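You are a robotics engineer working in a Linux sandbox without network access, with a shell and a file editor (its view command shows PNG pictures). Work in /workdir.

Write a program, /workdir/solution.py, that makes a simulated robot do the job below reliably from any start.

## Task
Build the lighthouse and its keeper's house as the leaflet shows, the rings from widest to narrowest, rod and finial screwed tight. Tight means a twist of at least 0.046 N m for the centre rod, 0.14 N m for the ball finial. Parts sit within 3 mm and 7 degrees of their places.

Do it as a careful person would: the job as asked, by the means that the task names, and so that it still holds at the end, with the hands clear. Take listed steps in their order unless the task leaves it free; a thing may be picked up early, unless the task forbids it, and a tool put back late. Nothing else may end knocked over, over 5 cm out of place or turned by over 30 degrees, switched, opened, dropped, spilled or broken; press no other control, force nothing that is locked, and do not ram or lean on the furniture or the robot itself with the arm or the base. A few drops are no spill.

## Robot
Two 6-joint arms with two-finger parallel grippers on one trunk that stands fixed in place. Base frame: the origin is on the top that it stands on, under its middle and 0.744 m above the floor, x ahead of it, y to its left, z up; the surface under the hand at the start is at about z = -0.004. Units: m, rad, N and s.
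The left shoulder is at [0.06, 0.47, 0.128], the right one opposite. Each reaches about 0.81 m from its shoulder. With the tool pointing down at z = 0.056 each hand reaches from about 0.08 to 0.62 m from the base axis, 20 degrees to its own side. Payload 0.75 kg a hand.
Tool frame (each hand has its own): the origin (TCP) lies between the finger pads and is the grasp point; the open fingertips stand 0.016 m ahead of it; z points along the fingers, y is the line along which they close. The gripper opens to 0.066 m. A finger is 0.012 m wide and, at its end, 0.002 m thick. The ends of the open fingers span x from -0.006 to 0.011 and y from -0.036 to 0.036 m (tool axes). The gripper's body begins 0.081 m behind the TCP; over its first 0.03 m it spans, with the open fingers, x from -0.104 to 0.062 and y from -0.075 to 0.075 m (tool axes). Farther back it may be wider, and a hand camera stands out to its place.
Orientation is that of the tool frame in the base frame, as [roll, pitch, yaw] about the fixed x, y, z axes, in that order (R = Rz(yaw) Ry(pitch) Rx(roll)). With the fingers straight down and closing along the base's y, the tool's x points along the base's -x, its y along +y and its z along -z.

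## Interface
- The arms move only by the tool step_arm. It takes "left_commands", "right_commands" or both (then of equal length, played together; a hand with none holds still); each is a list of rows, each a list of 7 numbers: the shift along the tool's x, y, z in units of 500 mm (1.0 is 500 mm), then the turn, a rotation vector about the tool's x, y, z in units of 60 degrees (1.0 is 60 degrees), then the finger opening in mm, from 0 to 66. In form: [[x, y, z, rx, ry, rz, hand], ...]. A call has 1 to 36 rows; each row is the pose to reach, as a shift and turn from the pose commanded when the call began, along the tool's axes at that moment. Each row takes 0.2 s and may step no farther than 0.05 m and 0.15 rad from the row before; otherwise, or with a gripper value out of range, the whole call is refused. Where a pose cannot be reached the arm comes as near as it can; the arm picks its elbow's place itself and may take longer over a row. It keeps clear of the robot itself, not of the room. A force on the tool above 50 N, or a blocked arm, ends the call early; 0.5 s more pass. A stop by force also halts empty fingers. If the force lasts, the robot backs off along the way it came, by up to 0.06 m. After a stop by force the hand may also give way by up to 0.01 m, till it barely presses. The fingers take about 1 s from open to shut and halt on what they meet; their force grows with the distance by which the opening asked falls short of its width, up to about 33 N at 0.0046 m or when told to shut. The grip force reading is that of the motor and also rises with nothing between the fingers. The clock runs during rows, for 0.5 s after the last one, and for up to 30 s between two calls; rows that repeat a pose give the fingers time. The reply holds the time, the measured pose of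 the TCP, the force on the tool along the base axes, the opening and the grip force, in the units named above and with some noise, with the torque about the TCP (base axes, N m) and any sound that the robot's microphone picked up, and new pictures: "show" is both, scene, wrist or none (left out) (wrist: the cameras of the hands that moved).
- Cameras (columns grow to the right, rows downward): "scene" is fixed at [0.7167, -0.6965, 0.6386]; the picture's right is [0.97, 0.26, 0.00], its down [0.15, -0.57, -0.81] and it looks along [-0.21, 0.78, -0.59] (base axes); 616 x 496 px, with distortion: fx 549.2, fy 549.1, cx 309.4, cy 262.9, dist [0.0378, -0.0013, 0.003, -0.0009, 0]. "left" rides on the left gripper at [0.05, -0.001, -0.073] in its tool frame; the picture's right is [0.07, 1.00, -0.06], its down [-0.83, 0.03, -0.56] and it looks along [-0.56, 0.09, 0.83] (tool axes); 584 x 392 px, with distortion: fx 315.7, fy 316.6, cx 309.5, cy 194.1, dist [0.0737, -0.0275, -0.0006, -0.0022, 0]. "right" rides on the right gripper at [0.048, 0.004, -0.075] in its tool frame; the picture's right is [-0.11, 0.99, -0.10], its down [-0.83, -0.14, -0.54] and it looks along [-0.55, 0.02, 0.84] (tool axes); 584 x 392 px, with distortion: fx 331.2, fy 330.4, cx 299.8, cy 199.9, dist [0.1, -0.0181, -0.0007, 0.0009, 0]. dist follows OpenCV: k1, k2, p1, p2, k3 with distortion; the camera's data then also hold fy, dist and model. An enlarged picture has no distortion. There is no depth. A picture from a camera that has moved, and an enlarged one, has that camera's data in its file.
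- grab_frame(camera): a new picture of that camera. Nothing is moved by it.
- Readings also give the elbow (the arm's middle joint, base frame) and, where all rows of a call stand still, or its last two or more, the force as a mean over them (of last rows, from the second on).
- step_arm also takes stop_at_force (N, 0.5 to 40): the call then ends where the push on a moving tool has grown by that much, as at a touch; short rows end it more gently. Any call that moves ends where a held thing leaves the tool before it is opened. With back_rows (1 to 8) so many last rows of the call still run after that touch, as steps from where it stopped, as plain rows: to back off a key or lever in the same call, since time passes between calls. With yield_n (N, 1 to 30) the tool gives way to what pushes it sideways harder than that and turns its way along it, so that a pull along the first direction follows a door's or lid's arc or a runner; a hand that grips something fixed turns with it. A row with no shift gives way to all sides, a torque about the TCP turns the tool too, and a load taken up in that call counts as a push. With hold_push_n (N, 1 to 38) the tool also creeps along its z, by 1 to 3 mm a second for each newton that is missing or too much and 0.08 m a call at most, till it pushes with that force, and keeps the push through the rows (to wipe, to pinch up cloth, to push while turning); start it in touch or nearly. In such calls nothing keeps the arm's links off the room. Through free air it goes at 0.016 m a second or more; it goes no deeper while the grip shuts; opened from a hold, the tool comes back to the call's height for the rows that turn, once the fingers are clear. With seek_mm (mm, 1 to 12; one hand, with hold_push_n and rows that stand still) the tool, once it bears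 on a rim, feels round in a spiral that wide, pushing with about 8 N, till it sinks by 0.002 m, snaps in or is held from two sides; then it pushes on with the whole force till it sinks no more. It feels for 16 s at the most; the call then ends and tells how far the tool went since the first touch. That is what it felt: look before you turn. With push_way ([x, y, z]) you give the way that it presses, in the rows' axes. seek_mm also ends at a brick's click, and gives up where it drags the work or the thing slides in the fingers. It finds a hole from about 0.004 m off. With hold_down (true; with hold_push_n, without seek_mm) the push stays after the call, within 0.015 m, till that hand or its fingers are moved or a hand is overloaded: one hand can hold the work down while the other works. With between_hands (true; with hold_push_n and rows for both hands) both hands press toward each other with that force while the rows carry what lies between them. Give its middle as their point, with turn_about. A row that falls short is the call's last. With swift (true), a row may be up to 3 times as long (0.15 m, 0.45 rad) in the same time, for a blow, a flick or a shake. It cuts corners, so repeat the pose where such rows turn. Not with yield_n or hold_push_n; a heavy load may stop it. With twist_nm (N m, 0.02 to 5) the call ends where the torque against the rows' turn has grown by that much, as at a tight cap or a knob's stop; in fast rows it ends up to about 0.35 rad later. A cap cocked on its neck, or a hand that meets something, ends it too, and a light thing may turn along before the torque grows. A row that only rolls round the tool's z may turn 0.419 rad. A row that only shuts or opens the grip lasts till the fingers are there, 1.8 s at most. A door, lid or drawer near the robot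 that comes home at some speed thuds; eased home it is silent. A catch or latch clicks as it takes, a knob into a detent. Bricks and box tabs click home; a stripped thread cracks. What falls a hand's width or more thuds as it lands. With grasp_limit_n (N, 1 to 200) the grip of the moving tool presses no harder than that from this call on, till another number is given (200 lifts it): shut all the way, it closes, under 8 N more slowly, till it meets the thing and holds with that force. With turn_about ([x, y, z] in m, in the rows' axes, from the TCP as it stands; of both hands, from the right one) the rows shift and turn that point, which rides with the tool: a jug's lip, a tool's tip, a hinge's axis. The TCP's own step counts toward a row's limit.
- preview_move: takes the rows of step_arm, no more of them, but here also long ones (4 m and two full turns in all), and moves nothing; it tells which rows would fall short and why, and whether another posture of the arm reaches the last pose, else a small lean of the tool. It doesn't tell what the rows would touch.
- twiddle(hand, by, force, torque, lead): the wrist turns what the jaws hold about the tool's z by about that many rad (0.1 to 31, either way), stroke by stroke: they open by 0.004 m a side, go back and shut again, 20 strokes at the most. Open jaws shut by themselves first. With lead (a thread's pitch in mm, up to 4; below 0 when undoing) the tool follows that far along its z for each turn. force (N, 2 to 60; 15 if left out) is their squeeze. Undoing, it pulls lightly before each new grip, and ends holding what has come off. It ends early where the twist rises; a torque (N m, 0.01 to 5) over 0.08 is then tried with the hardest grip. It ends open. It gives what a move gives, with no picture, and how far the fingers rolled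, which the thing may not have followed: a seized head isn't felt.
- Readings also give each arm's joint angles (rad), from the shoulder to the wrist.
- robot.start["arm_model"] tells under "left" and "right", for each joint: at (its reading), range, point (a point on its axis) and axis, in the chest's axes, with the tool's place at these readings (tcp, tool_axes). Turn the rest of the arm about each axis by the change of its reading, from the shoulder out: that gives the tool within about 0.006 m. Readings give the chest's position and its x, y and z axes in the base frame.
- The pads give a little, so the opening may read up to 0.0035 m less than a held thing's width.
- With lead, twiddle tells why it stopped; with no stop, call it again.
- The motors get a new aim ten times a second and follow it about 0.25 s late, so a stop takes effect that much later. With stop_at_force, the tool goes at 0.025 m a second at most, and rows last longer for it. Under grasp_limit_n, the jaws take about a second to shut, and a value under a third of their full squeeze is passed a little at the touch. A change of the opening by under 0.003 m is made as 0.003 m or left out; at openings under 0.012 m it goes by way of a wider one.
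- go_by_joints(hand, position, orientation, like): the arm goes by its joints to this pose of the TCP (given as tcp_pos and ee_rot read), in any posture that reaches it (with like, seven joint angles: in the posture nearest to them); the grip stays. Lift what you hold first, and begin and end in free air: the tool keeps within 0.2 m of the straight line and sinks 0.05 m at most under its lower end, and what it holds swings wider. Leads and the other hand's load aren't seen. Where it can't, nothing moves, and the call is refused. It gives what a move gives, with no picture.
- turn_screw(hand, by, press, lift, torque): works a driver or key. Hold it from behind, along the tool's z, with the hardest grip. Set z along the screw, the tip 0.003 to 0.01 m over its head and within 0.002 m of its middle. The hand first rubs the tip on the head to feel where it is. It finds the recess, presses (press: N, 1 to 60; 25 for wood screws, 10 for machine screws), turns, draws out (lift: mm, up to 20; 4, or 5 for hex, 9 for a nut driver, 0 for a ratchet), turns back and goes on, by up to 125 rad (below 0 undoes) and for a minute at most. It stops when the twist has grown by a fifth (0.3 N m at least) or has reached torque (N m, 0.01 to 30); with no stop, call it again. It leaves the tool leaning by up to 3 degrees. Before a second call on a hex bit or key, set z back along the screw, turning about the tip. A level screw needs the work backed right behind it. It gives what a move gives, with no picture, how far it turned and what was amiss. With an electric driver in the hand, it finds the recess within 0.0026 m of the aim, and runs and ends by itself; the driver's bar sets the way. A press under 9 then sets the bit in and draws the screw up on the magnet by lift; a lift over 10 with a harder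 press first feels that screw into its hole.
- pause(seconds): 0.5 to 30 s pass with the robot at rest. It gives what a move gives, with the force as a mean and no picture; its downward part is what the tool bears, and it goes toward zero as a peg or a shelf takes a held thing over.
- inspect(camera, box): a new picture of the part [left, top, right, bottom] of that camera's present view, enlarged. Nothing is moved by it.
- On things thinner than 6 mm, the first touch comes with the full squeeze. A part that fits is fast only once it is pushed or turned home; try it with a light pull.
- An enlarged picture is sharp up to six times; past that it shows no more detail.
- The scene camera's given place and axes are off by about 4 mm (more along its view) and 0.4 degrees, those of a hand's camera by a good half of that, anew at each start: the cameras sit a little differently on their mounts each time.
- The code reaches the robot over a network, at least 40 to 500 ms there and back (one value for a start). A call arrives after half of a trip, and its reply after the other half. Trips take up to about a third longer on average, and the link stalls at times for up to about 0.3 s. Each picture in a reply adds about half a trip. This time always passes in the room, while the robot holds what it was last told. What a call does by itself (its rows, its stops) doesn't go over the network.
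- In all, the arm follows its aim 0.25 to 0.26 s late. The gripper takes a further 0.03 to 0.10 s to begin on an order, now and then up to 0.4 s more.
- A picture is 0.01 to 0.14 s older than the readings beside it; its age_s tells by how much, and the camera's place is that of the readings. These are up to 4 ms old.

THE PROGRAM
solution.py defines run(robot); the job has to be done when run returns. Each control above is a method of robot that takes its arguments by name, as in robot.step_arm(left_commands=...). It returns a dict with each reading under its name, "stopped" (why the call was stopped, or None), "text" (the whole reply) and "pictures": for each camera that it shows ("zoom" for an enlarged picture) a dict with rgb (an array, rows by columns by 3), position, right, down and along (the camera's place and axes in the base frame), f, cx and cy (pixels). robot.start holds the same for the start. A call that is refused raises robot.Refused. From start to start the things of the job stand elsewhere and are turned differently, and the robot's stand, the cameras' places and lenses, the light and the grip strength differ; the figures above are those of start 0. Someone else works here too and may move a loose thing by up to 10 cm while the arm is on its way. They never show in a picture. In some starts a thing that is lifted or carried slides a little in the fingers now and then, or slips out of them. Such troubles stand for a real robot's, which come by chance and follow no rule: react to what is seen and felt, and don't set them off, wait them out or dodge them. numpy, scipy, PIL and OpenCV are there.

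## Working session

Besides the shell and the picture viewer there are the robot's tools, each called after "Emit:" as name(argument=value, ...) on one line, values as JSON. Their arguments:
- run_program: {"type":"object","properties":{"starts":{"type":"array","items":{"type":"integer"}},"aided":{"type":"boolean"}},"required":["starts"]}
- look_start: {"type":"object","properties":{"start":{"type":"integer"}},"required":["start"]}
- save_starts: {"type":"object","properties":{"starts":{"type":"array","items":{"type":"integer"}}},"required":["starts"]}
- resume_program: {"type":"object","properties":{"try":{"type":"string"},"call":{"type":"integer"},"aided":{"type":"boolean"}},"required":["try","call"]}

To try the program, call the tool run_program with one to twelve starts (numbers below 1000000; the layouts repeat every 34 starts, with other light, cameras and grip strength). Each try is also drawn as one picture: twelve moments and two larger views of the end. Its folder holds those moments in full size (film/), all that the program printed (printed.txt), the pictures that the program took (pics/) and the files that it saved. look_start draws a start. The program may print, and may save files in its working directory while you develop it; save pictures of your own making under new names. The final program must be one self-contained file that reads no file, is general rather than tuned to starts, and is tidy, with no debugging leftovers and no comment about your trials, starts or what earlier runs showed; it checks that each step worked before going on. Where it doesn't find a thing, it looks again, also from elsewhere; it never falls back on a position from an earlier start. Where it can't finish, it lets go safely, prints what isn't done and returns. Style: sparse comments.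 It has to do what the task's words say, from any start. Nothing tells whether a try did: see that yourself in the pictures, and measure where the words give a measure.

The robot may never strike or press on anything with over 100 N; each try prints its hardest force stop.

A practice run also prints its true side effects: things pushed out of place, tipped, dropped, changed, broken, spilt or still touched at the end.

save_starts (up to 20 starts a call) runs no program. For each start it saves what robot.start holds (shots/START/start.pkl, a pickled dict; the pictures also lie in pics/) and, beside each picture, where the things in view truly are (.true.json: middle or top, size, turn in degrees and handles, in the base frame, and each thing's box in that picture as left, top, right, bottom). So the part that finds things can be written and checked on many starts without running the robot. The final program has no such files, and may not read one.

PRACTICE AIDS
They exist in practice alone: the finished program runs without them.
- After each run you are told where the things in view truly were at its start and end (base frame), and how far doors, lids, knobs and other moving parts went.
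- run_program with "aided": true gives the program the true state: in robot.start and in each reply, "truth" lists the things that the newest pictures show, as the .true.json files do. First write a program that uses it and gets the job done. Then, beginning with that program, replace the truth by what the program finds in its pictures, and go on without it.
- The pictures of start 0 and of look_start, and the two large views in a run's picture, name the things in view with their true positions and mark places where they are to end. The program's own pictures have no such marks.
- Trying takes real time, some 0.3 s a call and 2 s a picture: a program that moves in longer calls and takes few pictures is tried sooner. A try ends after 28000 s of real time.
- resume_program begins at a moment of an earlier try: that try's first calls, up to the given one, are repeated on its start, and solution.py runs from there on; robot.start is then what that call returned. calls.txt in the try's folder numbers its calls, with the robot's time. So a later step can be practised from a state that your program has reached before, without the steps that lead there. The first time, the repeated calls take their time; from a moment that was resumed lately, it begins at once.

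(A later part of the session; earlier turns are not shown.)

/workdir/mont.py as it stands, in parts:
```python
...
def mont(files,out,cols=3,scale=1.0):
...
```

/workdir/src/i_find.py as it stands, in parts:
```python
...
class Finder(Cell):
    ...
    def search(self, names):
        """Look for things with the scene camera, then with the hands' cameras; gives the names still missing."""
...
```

View /workdir/runs/041_start217/film.png

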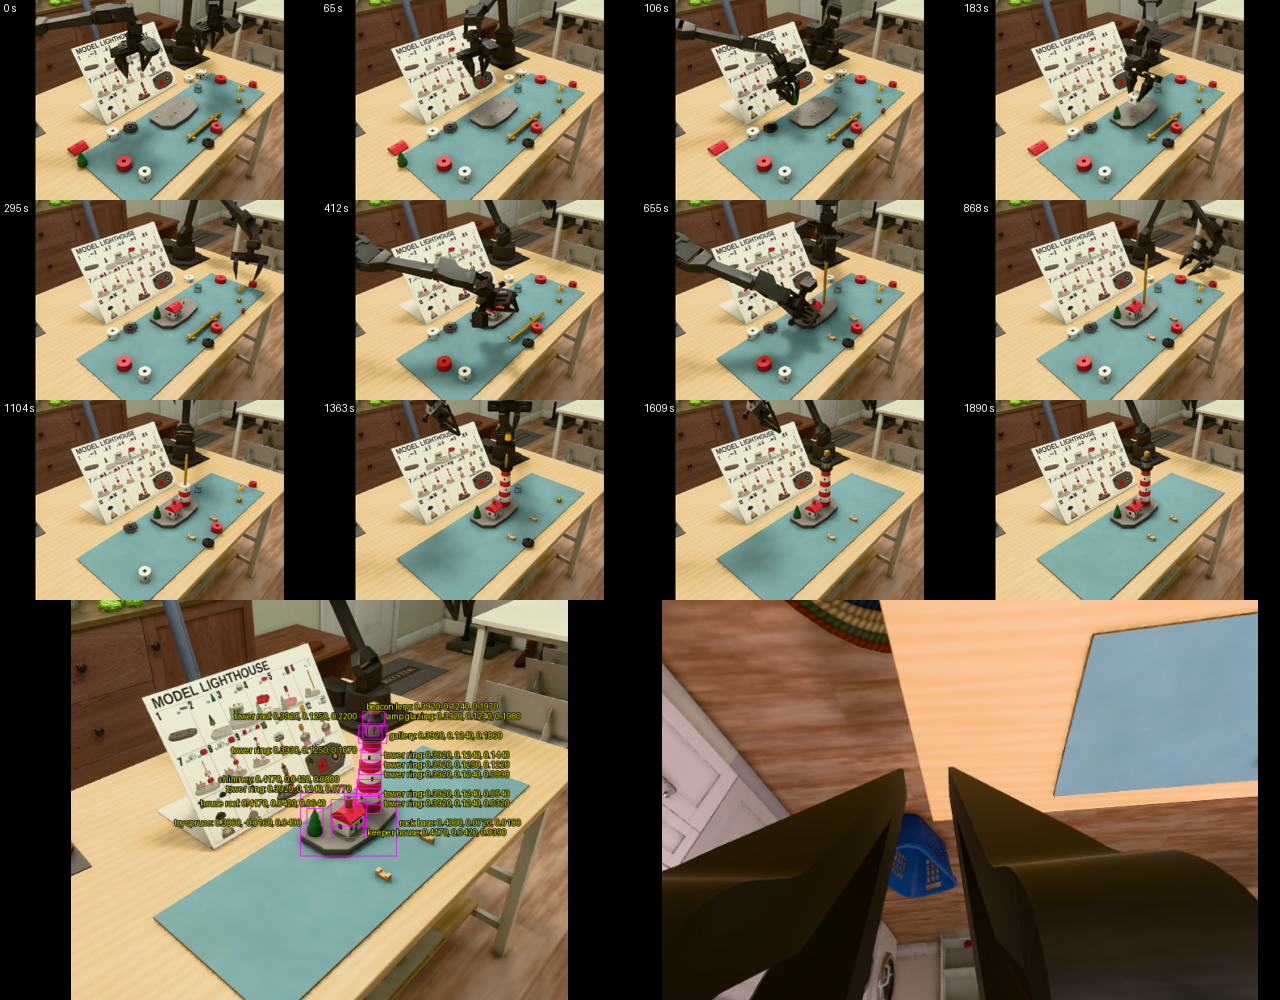

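View /workdir/runs/041_start221/film.png

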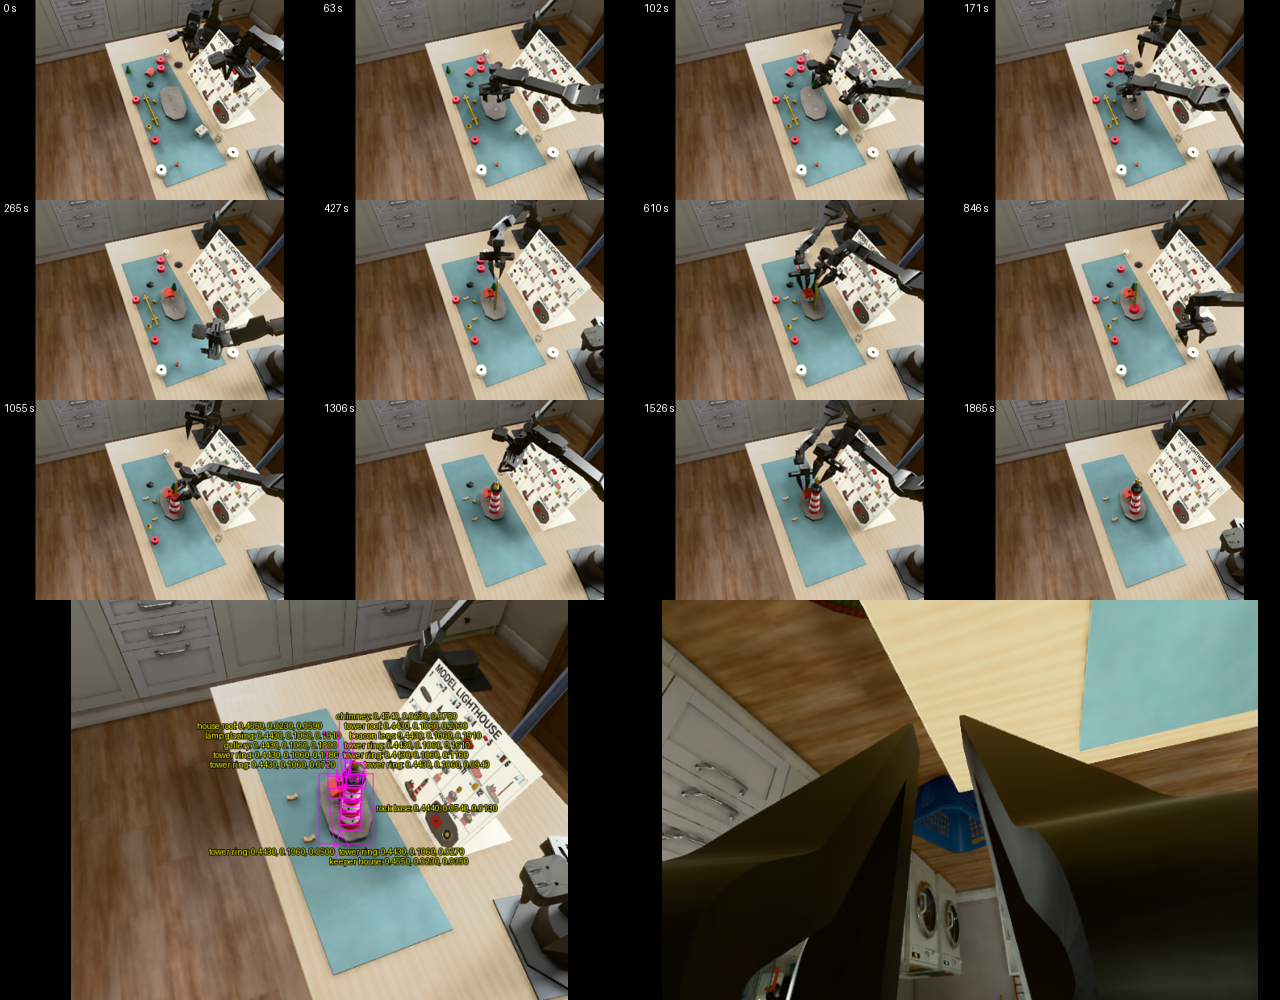

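```bash
cd /workdir && cat runs/041_start217/printed.txt | tail -40; echo ------; cat runs/041_start221/printed.txt | tail -40; ls runs/041_start217/pics | tail -20; ls runs/041_start221/pics | tail -30; cat mont.py; cat strip.py
```

```text
The spruce is in place, 0.3 mm off.
The house is in place, 0.7 mm off.
The roof is in place, 0.6 mm off.
The chimney is in place, 0.3 mm off.
Setback: the right arm was stopped: stopped in row 7 (right hand): the held thing left the tool; the commanded pose is now the measured one
Lost: lost sight of the rod
The rod has had 7.2 turns, the last with twists of [0.19, 0.22] N m.
The rod is in place, 1.2 mm off.
The ring 1 is in place, 0.9 mm off.
The ring 2 is in place, 0.1 mm off.
The ring 3 is in place, 0.4 mm off.
The ring 4 is in place, 0.7 mm off.
The ring 5 is in place, 0.8 mm off.
The ring 6 is in place, 0.7 mm off.
The ring 7 is in place, 0.8 mm off.
The gallery is in place, 1.1 mm off.
The lens is in place, 1.2 mm off.
The glazing is in place, 0.5 mm off.
The cap is in place, 0.5 mm off.
The finial has had 6.4 turns, the last with twists of [0.11, 0.3, 0.43] N m.
The finial is in place, 4.6 mm off.
The lighthouse and the house are built.
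------
The spruce is in place, 0.3 mm off.
The house is in place, 0.8 mm off.
The roof is in place, 0.4 mm off.
The chimney is in place, 0.7 mm off.
The rod has had 5.7 turns, the last with twists of [-0.02, 0.17, 0.21] N m.
The rod is in place, 2.3 mm off.
The ring 1 is in place, 7.3 mm off.
The ring 2 is in place, 1.0 mm off.
The ring 3 is in place, 1.0 mm off.
The ring 4 is in place, 1.4 mm off.
The ring 5 is in place, 1.0 mm off.
The ring 6 is in place, 0.9 mm off.
The ring 7 is in place, 0.7 mm off.
The gallery is in place, 0.7 mm off.
The lens is in place, 0.9 mm off.
The glazing is in place, 0.4 mm off.
The cap is in place, 0.2 mm off.
The finial has had 5.8 turns, the last with twists of [0.11, 0.2, 0.28, 0.41] N m.
The finial is in place, 0.7 mm off.
The lighthouse and the house are built.
963_zoom.json
963_zoom.png
968_zoom.json
968_zoom.png
970_zoom.json
970_zoom.png
975_zoom.json
975_zoom.png
977_zoom.json
977_zoom.png
982_zoom.json
982_zoom.png
986_zoom.json
986_zoom.png
987_zoom.json
987_zoom.png
991_zoom.json
991_zoom.png
992_zoom.json
992_zoom.png
949_zoom.json
949_zoom.png
951_zoom.json
951_zoom.png
957_zoom.json
957_zoom.png
959_zoom.json
959_zoom.png
964_zoom.json
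964_zoom.png
966_zoom.json
966_zoom.png
971_zoom.json
971_zoom.png
973_zoom.json
973_zoom.png
978_zoom.json
978_zoom.png
982_zoom.json
982_zoom.png
985_zoom.json
985_zoom.png
990_zoom.json
990_zoom.png
992_zoom.json
992_zoom.png
997_zoom.json
997_zoom.png
999_zoom.json
999_zoom.png
import sys
from PIL import Image, ImageDraw
def mont(files,out,cols=3,scale=1.0):
    ims=[Image.open(f).convert('RGB') for f in files]
    if scale!=1: ims=[i.resize((int(i.width*scale),int(i.height*scale)),Image.LANCZOS) for i in ims]
    w=max(i.width for i in ims);h=max(i.height for i in ims)
    rows=(len(ims)+cols-1)//cols
    W=Image.new('RGB',(w*cols,h*rows))
    for k,i in enumerate(ims):
        W.paste(i,((k%cols)*w,(k//cols)*h))
        ImageDraw.Draw(W).text(((k%cols)*w+2,(k//cols)*h+2),files[k].split('/')[-1][:-4],fill=(255,0,255))
    W.save(out)
if __name__=='__main__':
    mont(sys.argv[4:],sys.argv[1],int(sys.argv[2]),float(sys.argv[3]))
# strip.py RUN from to [cols scale step] -> v/s.png
import sys,glob,re
from mont import mont
r=glob.glob(f'runs/{sys.argv[1]}*')[0];a,b=int(sys.argv[2]),int(sys.argv[3])
F=sorted((int(re.search(r'/(\d+)_zoom',f).group(1)),f) for f in glob.glob(r+'/pics/*_zoom.png'))
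F=[f for n,f in F if a<=n<=b][::int(sys.argv[6]) if len(sys.argv)>6 else 1];print(len(F))
mont(F,'v/s.png',int(sys.argv[4]) if len(sys.argv)>4 else 6,float(sys.argv[5]) if len(sys.argv)>5 else .4)
```

```bash
cd /workdir && for s in 217 221; do ls runs/041_start$s/pics | sed 's/_.*//' | sort -n | uniq | tail -25 | tr '\n' ' '; echo; ls runs/041_start$s/pics | sort -n | grep png | tail -14| tr '\n' ' '; echo; done
python3 - <<'E'
import glob,re
from mont import mont
for s in (217,221):
    F=sorted((int(re.search(r'/(\d+)_',f[len('runs/041_start217'):]).group(1)),f) for f in glob.glob(f'runs/041_start{s}/pics/*.png'))
    mont([f for n,f in F[-12:]],f'v/end{s}.png',4,.6)
E
```

```text
895 901 904 910 914 920 923 929 932 938 941 948 951 957 961 963 968 970 975 977 982 986 987 991 992 
948_zoom.png 951_zoom.png 957_zoom.png 961_zoom.png 963_zoom.png 968_zoom.png 970_zoom.png 975_zoom.png 977_zoom.png 982_zoom.png 986_zoom.png 987_zoom.png 991_zoom.png 992_zoom.png 
942 944 949 951 957 959 964 966 971 973 978 982 985 990 992 997 999 1004 1006 1011 1015 1016 1019 1021 1023 
982_zoom.png 985_zoom.png 990_zoom.png 992_zoom.png 997_zoom.png 999_zoom.png 1004_zoom.png 1006_zoom.png 1011_zoom.png 1015_zoom.png 1016_zoom.png 1019_zoom.png 1021_zoom.png 1023_zoom.png 
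```

View /workdir/v/end217.png

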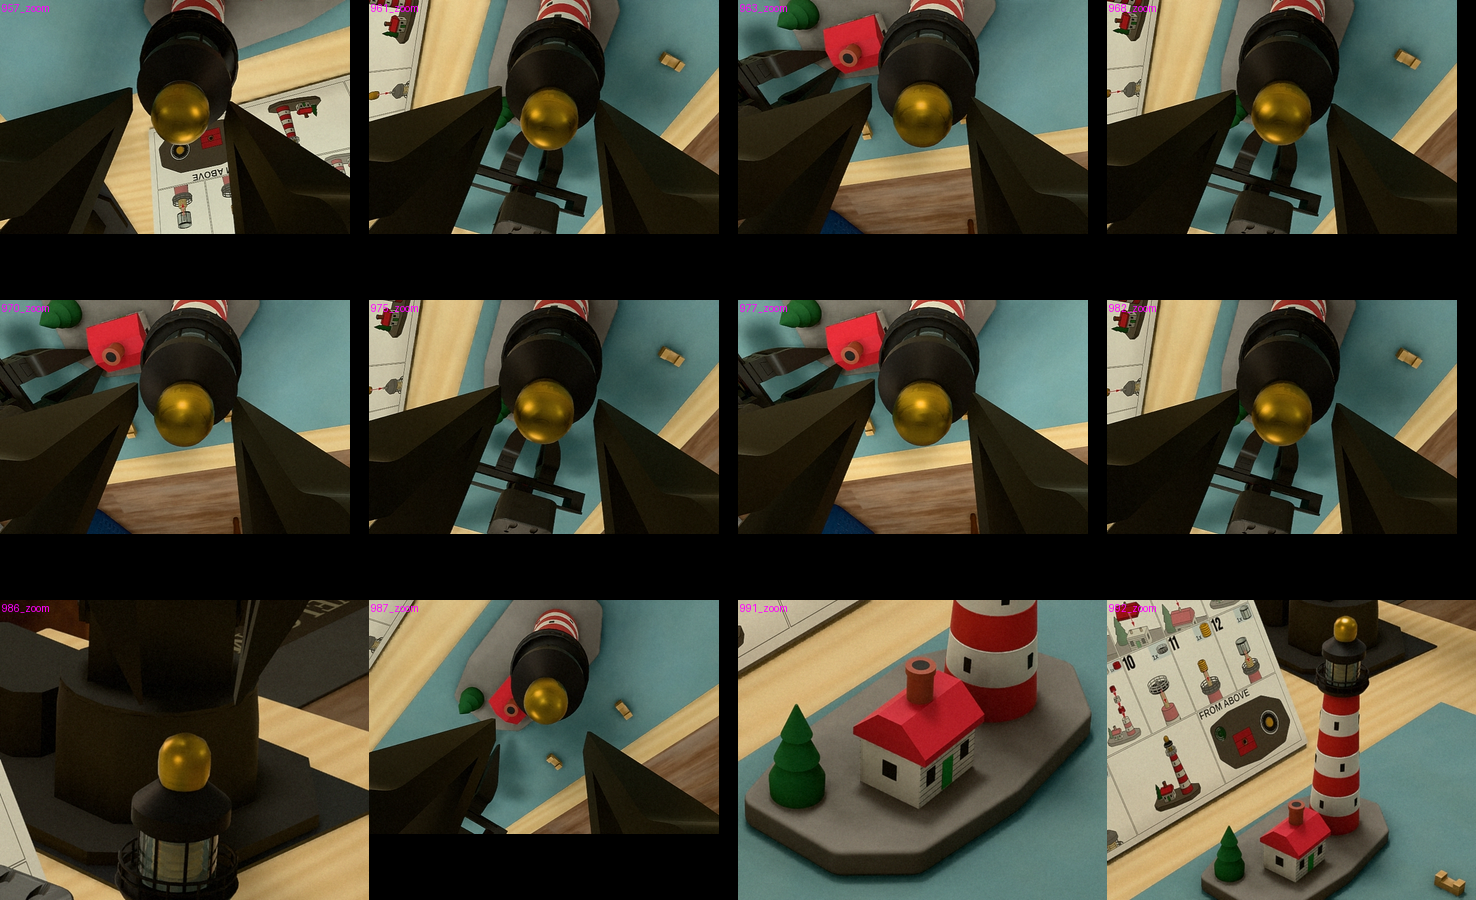

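View /workdir/v/end221.png

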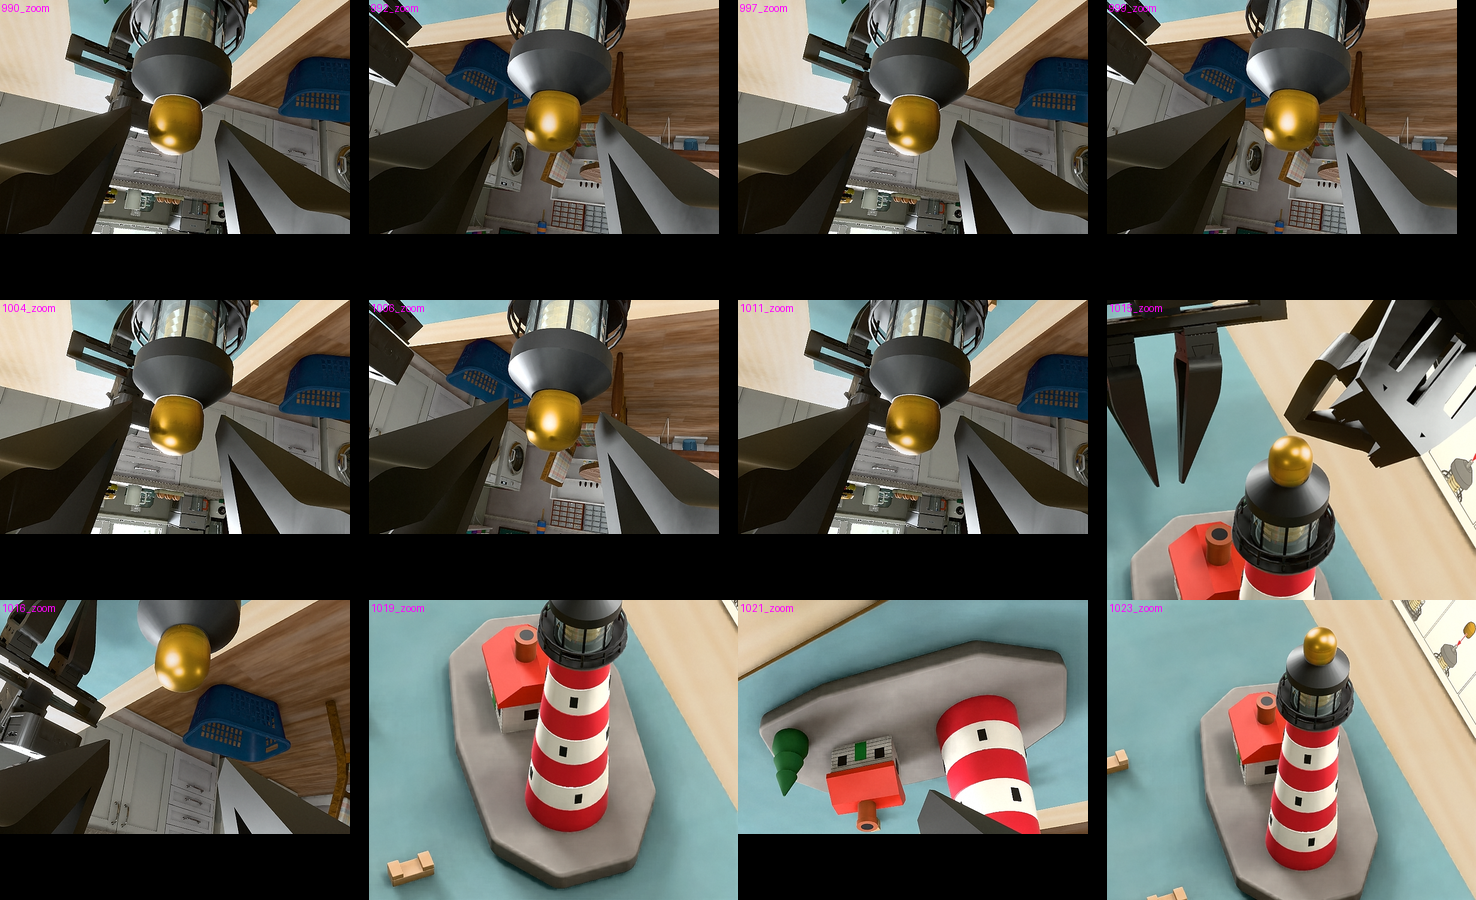

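```bash
cd /workdir && python3 - <<'E'
import glob,re
from mont import mont
L=[]
for s in range(216,228):
    F=sorted((int(re.search(r'/(\d+)_',f[len('runs/041_start217'):]).group(1)),f) for f in glob.glob(f'runs/041_start{s}/pics/*.png'))
    L.append(F[-1][1])
mont(L,'v/ends.png',4,.7)
E
grep -n -i "door\|symm\|half turn\|either way" solution.py | head -20; python3 lint.py; grep -n "#" solution.py | wc -l; grep -n "open(\|np.load\|pickle\|imwrite\|truth" solution.py
```

```text
attr? min 666
attr? max 666
unused: []
long: []
8
```

View /workdir/v/ends.png

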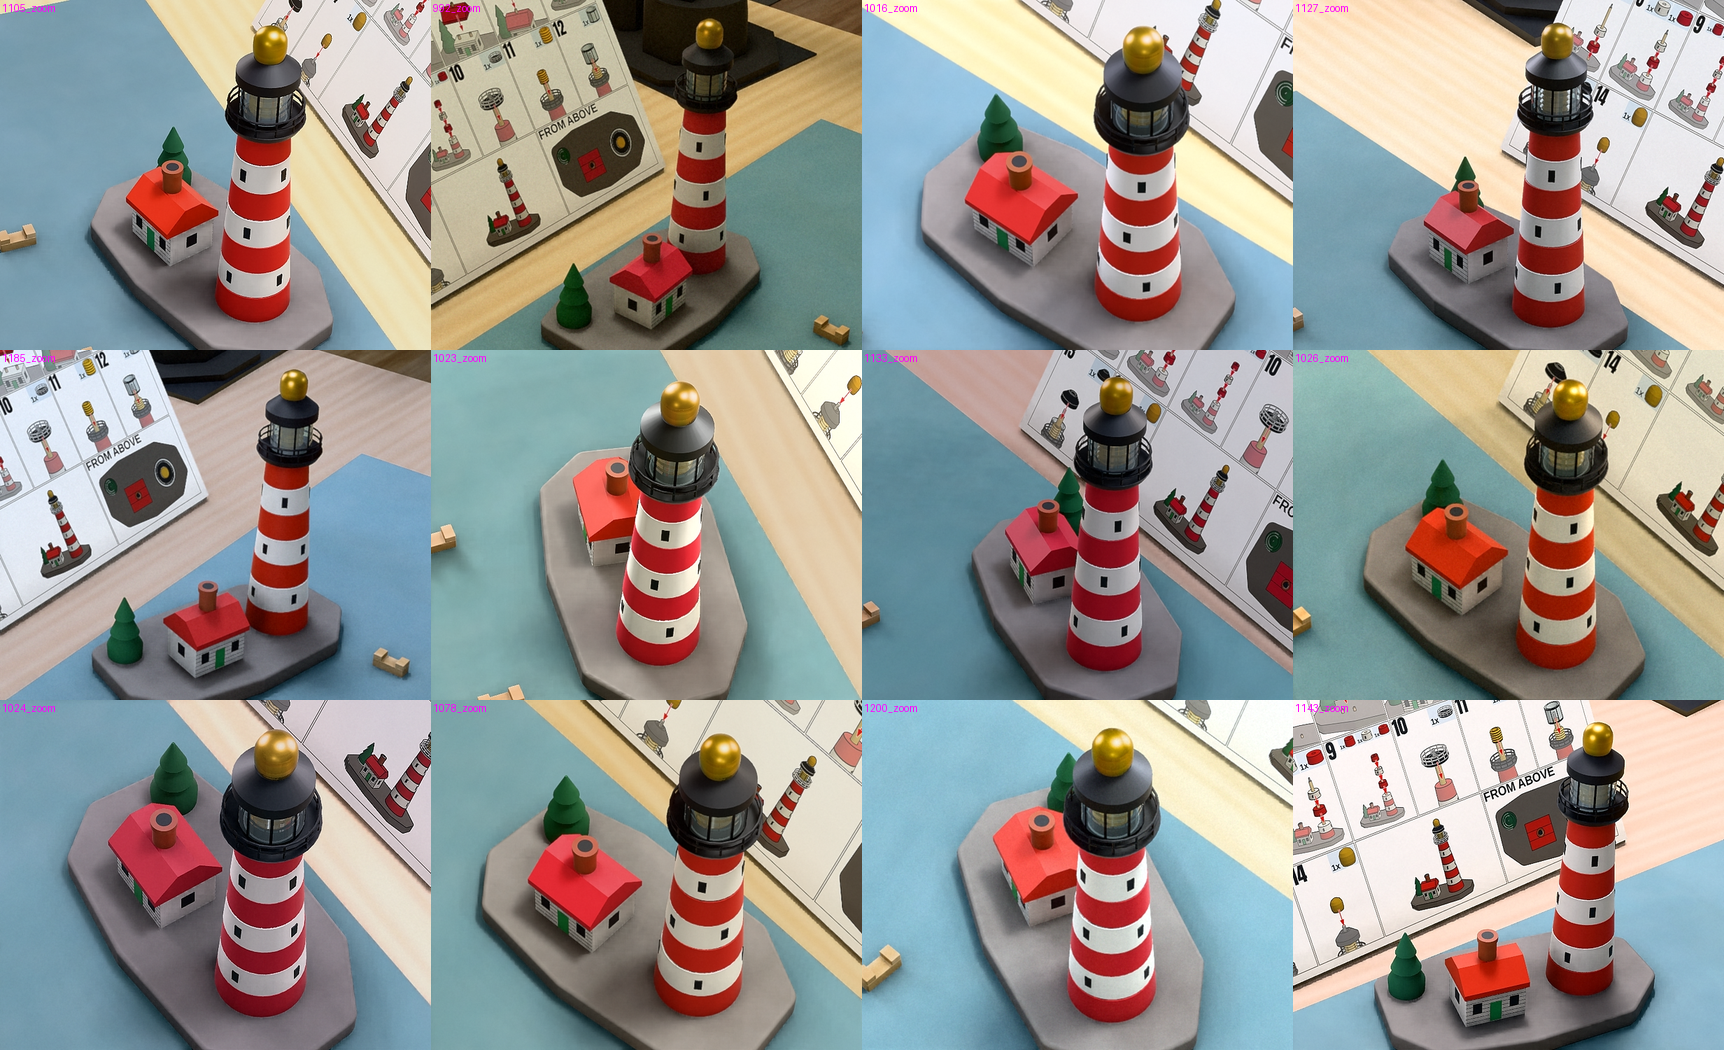

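```bash
cd /workdir && cmp solution.py runs/041_start227/solution.py && echo same; grep -n "#" solution.py; echo; grep -n "^import\|^from" solution.py; echo; grep -n -i "trial\|debug\|earlier\|start [0-9]\|todo\|\.save" solution.py; echo; grep -n "print(" solution.py; echo; grep -h -i "setback\|lost\|not \|twists" runs/041_start2*/printed.txt
```

```text
same
311:# In the leaflet's order: each part, what it sits on, where, and how far what goes into it stands above that place.
645:        # A sharpened picture has a weaker edge of the opposite sense on each side of a true one.
1304:# The fingertips' heights over a part's foot, the best first; how far ahead of the TCP its axis lies; its width (mm).
1309:# Fingertip heights for shallow holds near a part's top, which reach a little farther.
1454:            # Righting an upset part is worth it even where it takes two more moves to go on.
1706:            # The finial's plain outline fits the lens too, so it has the last choice.
1918:# slack: how far past its seen height a part is run down lightly; light, hard: the least run with each grip, as heights
1919:# can be misjudged; stops: half of a hard stroke; firm: a twist that counts (N m).

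1:import contextlib
2:import copy
3:import itertools
4:from functools import cached_property, lru_cache
5:from types import SimpleNamespace
7:import cv2
8:import numpy as np
9:from scipy.linalg import block_diag
10:from scipy.spatial import ConvexHull
11:from scipy.spatial.transform import Rotation

2190:        self.todo, self.lost, self.barred = list(SEATS), ['rock', *SEATS], []
2204:                self.step(self.todo[0])
2205:                self.todo.pop(0)
2207:                if troubled or not self.todo:
2212:            if not self.todo or failures == 12:
2264:        unseen = [self.things[name] for name in PEGGED if name not in self.todo]
2278:        self.todo = gone + self.todo
2303:                if attempt or self.todo:
2314:        built = [self.things[name] for name in SEATS if name not in self.todo]
2316:            return self.todo
2319:        return self.study_all(self.scene, view, built) + self.todo

2091:        print(f'The {thing.name} has had {self.run_down / PITCH:.1f} turns, '
2216:        print(f'{type(setback).__name__}: {setback}')
2257:        print(f'The {name} is in place, {norm(self.offset(thing)) / MM:.1f} mm off.')
2327:    print('Not done: ' + ', '.join(undone) if undone else 'The lighthouse and the house are built.')

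The rod has had 7.7 turns, the last with twists of [-0.01, 0.14, 0.11, 0.15] N m.
The finial has had 7.6 turns, the last with twists of [0.15, 0.21, 0.25] N m.
Setback: the right arm was stopped: stopped in row 7 (right hand): the held thing left the tool; the commanded pose is now the measured one
Lost: lost sight of the rod
The rod has had 7.2 turns, the last with twists of [0.19, 0.22] N m.
The finial has had 6.4 turns, the last with twists of [0.11, 0.3, 0.43] N m.
The rod has had 6.3 turns, the last with twists of [0.0, 0.04, 0.2, 0.14, 0.12] N m.
The finial has had 6.2 turns, the last with twists of [0.02, 0.06, 0.03, 0.12, 0.22, 0.34] N m.
The rod has had 6.8 turns, the last with twists of [0.02, 0.02, 0.1, 0.1, 0.12, 0.07] N m.
The finial has had 6.8 turns, the last with twists of [0.23, 0.32, 0.19] N m.
The rod has had 6.9 turns, the last with twists of [0.2, 0.1, 0.07] N m.
The finial has had 6.6 turns, the last with twists of [0.16, 0.26, 0.35] N m.
The rod has had 5.7 turns, the last with twists of [-0.02, 0.17, 0.21] N m.
The finial has had 5.8 turns, the last with twists of [0.11, 0.2, 0.28, 0.41] N m.
The rod has had 6.5 turns, the last with twists of [0.12, 0.11, 0.12, 0.16] N m.
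The finial has had 6.8 turns, the last with twists of [0.29, 0.4] N m.
The rod has had 7.4 turns, the last with twists of [0.08, 0.32] N m.
The finial has had 7.8 turns, the last with twists of [0.25, 0.42] N m.
The rod has had 5.6 turns, the last with twists of [0.02, 0.29, 0.29] N m.
The finial has had 5.7 turns, the last with twists of [0.03, -0.02, 0.09, 0.15, 0.31, 0.36] N m.
The rod has had 6.7 turns, the last with twists of [0.23, 0.24] N m.
The finial has had 6.9 turns, the last with twists of [-0.01, -0.05, 0.07, 0.16, 0.3, 0.4] N m.
The rod has had 6.9 turns, the last with twists of [0.2, 0.25] N m.
The finial has had 6.6 turns, the last with twists of [0.23, 0.29, 0.43] N m.
Setback: the left arm was stopped: stopped in row 7 (left hand): the held thing left the tool; the commanded pose is now the measured one
Lost: lost sight of the house
The rod has had 6.5 turns, the last with twists of [-0.0, 0.07, 0.08, 0.11, 0.08, 0.1] N m.
The finial has had 6.5 turns, the last with twists of [0.21, 0.22, 0.17, 0.17] N m.
```

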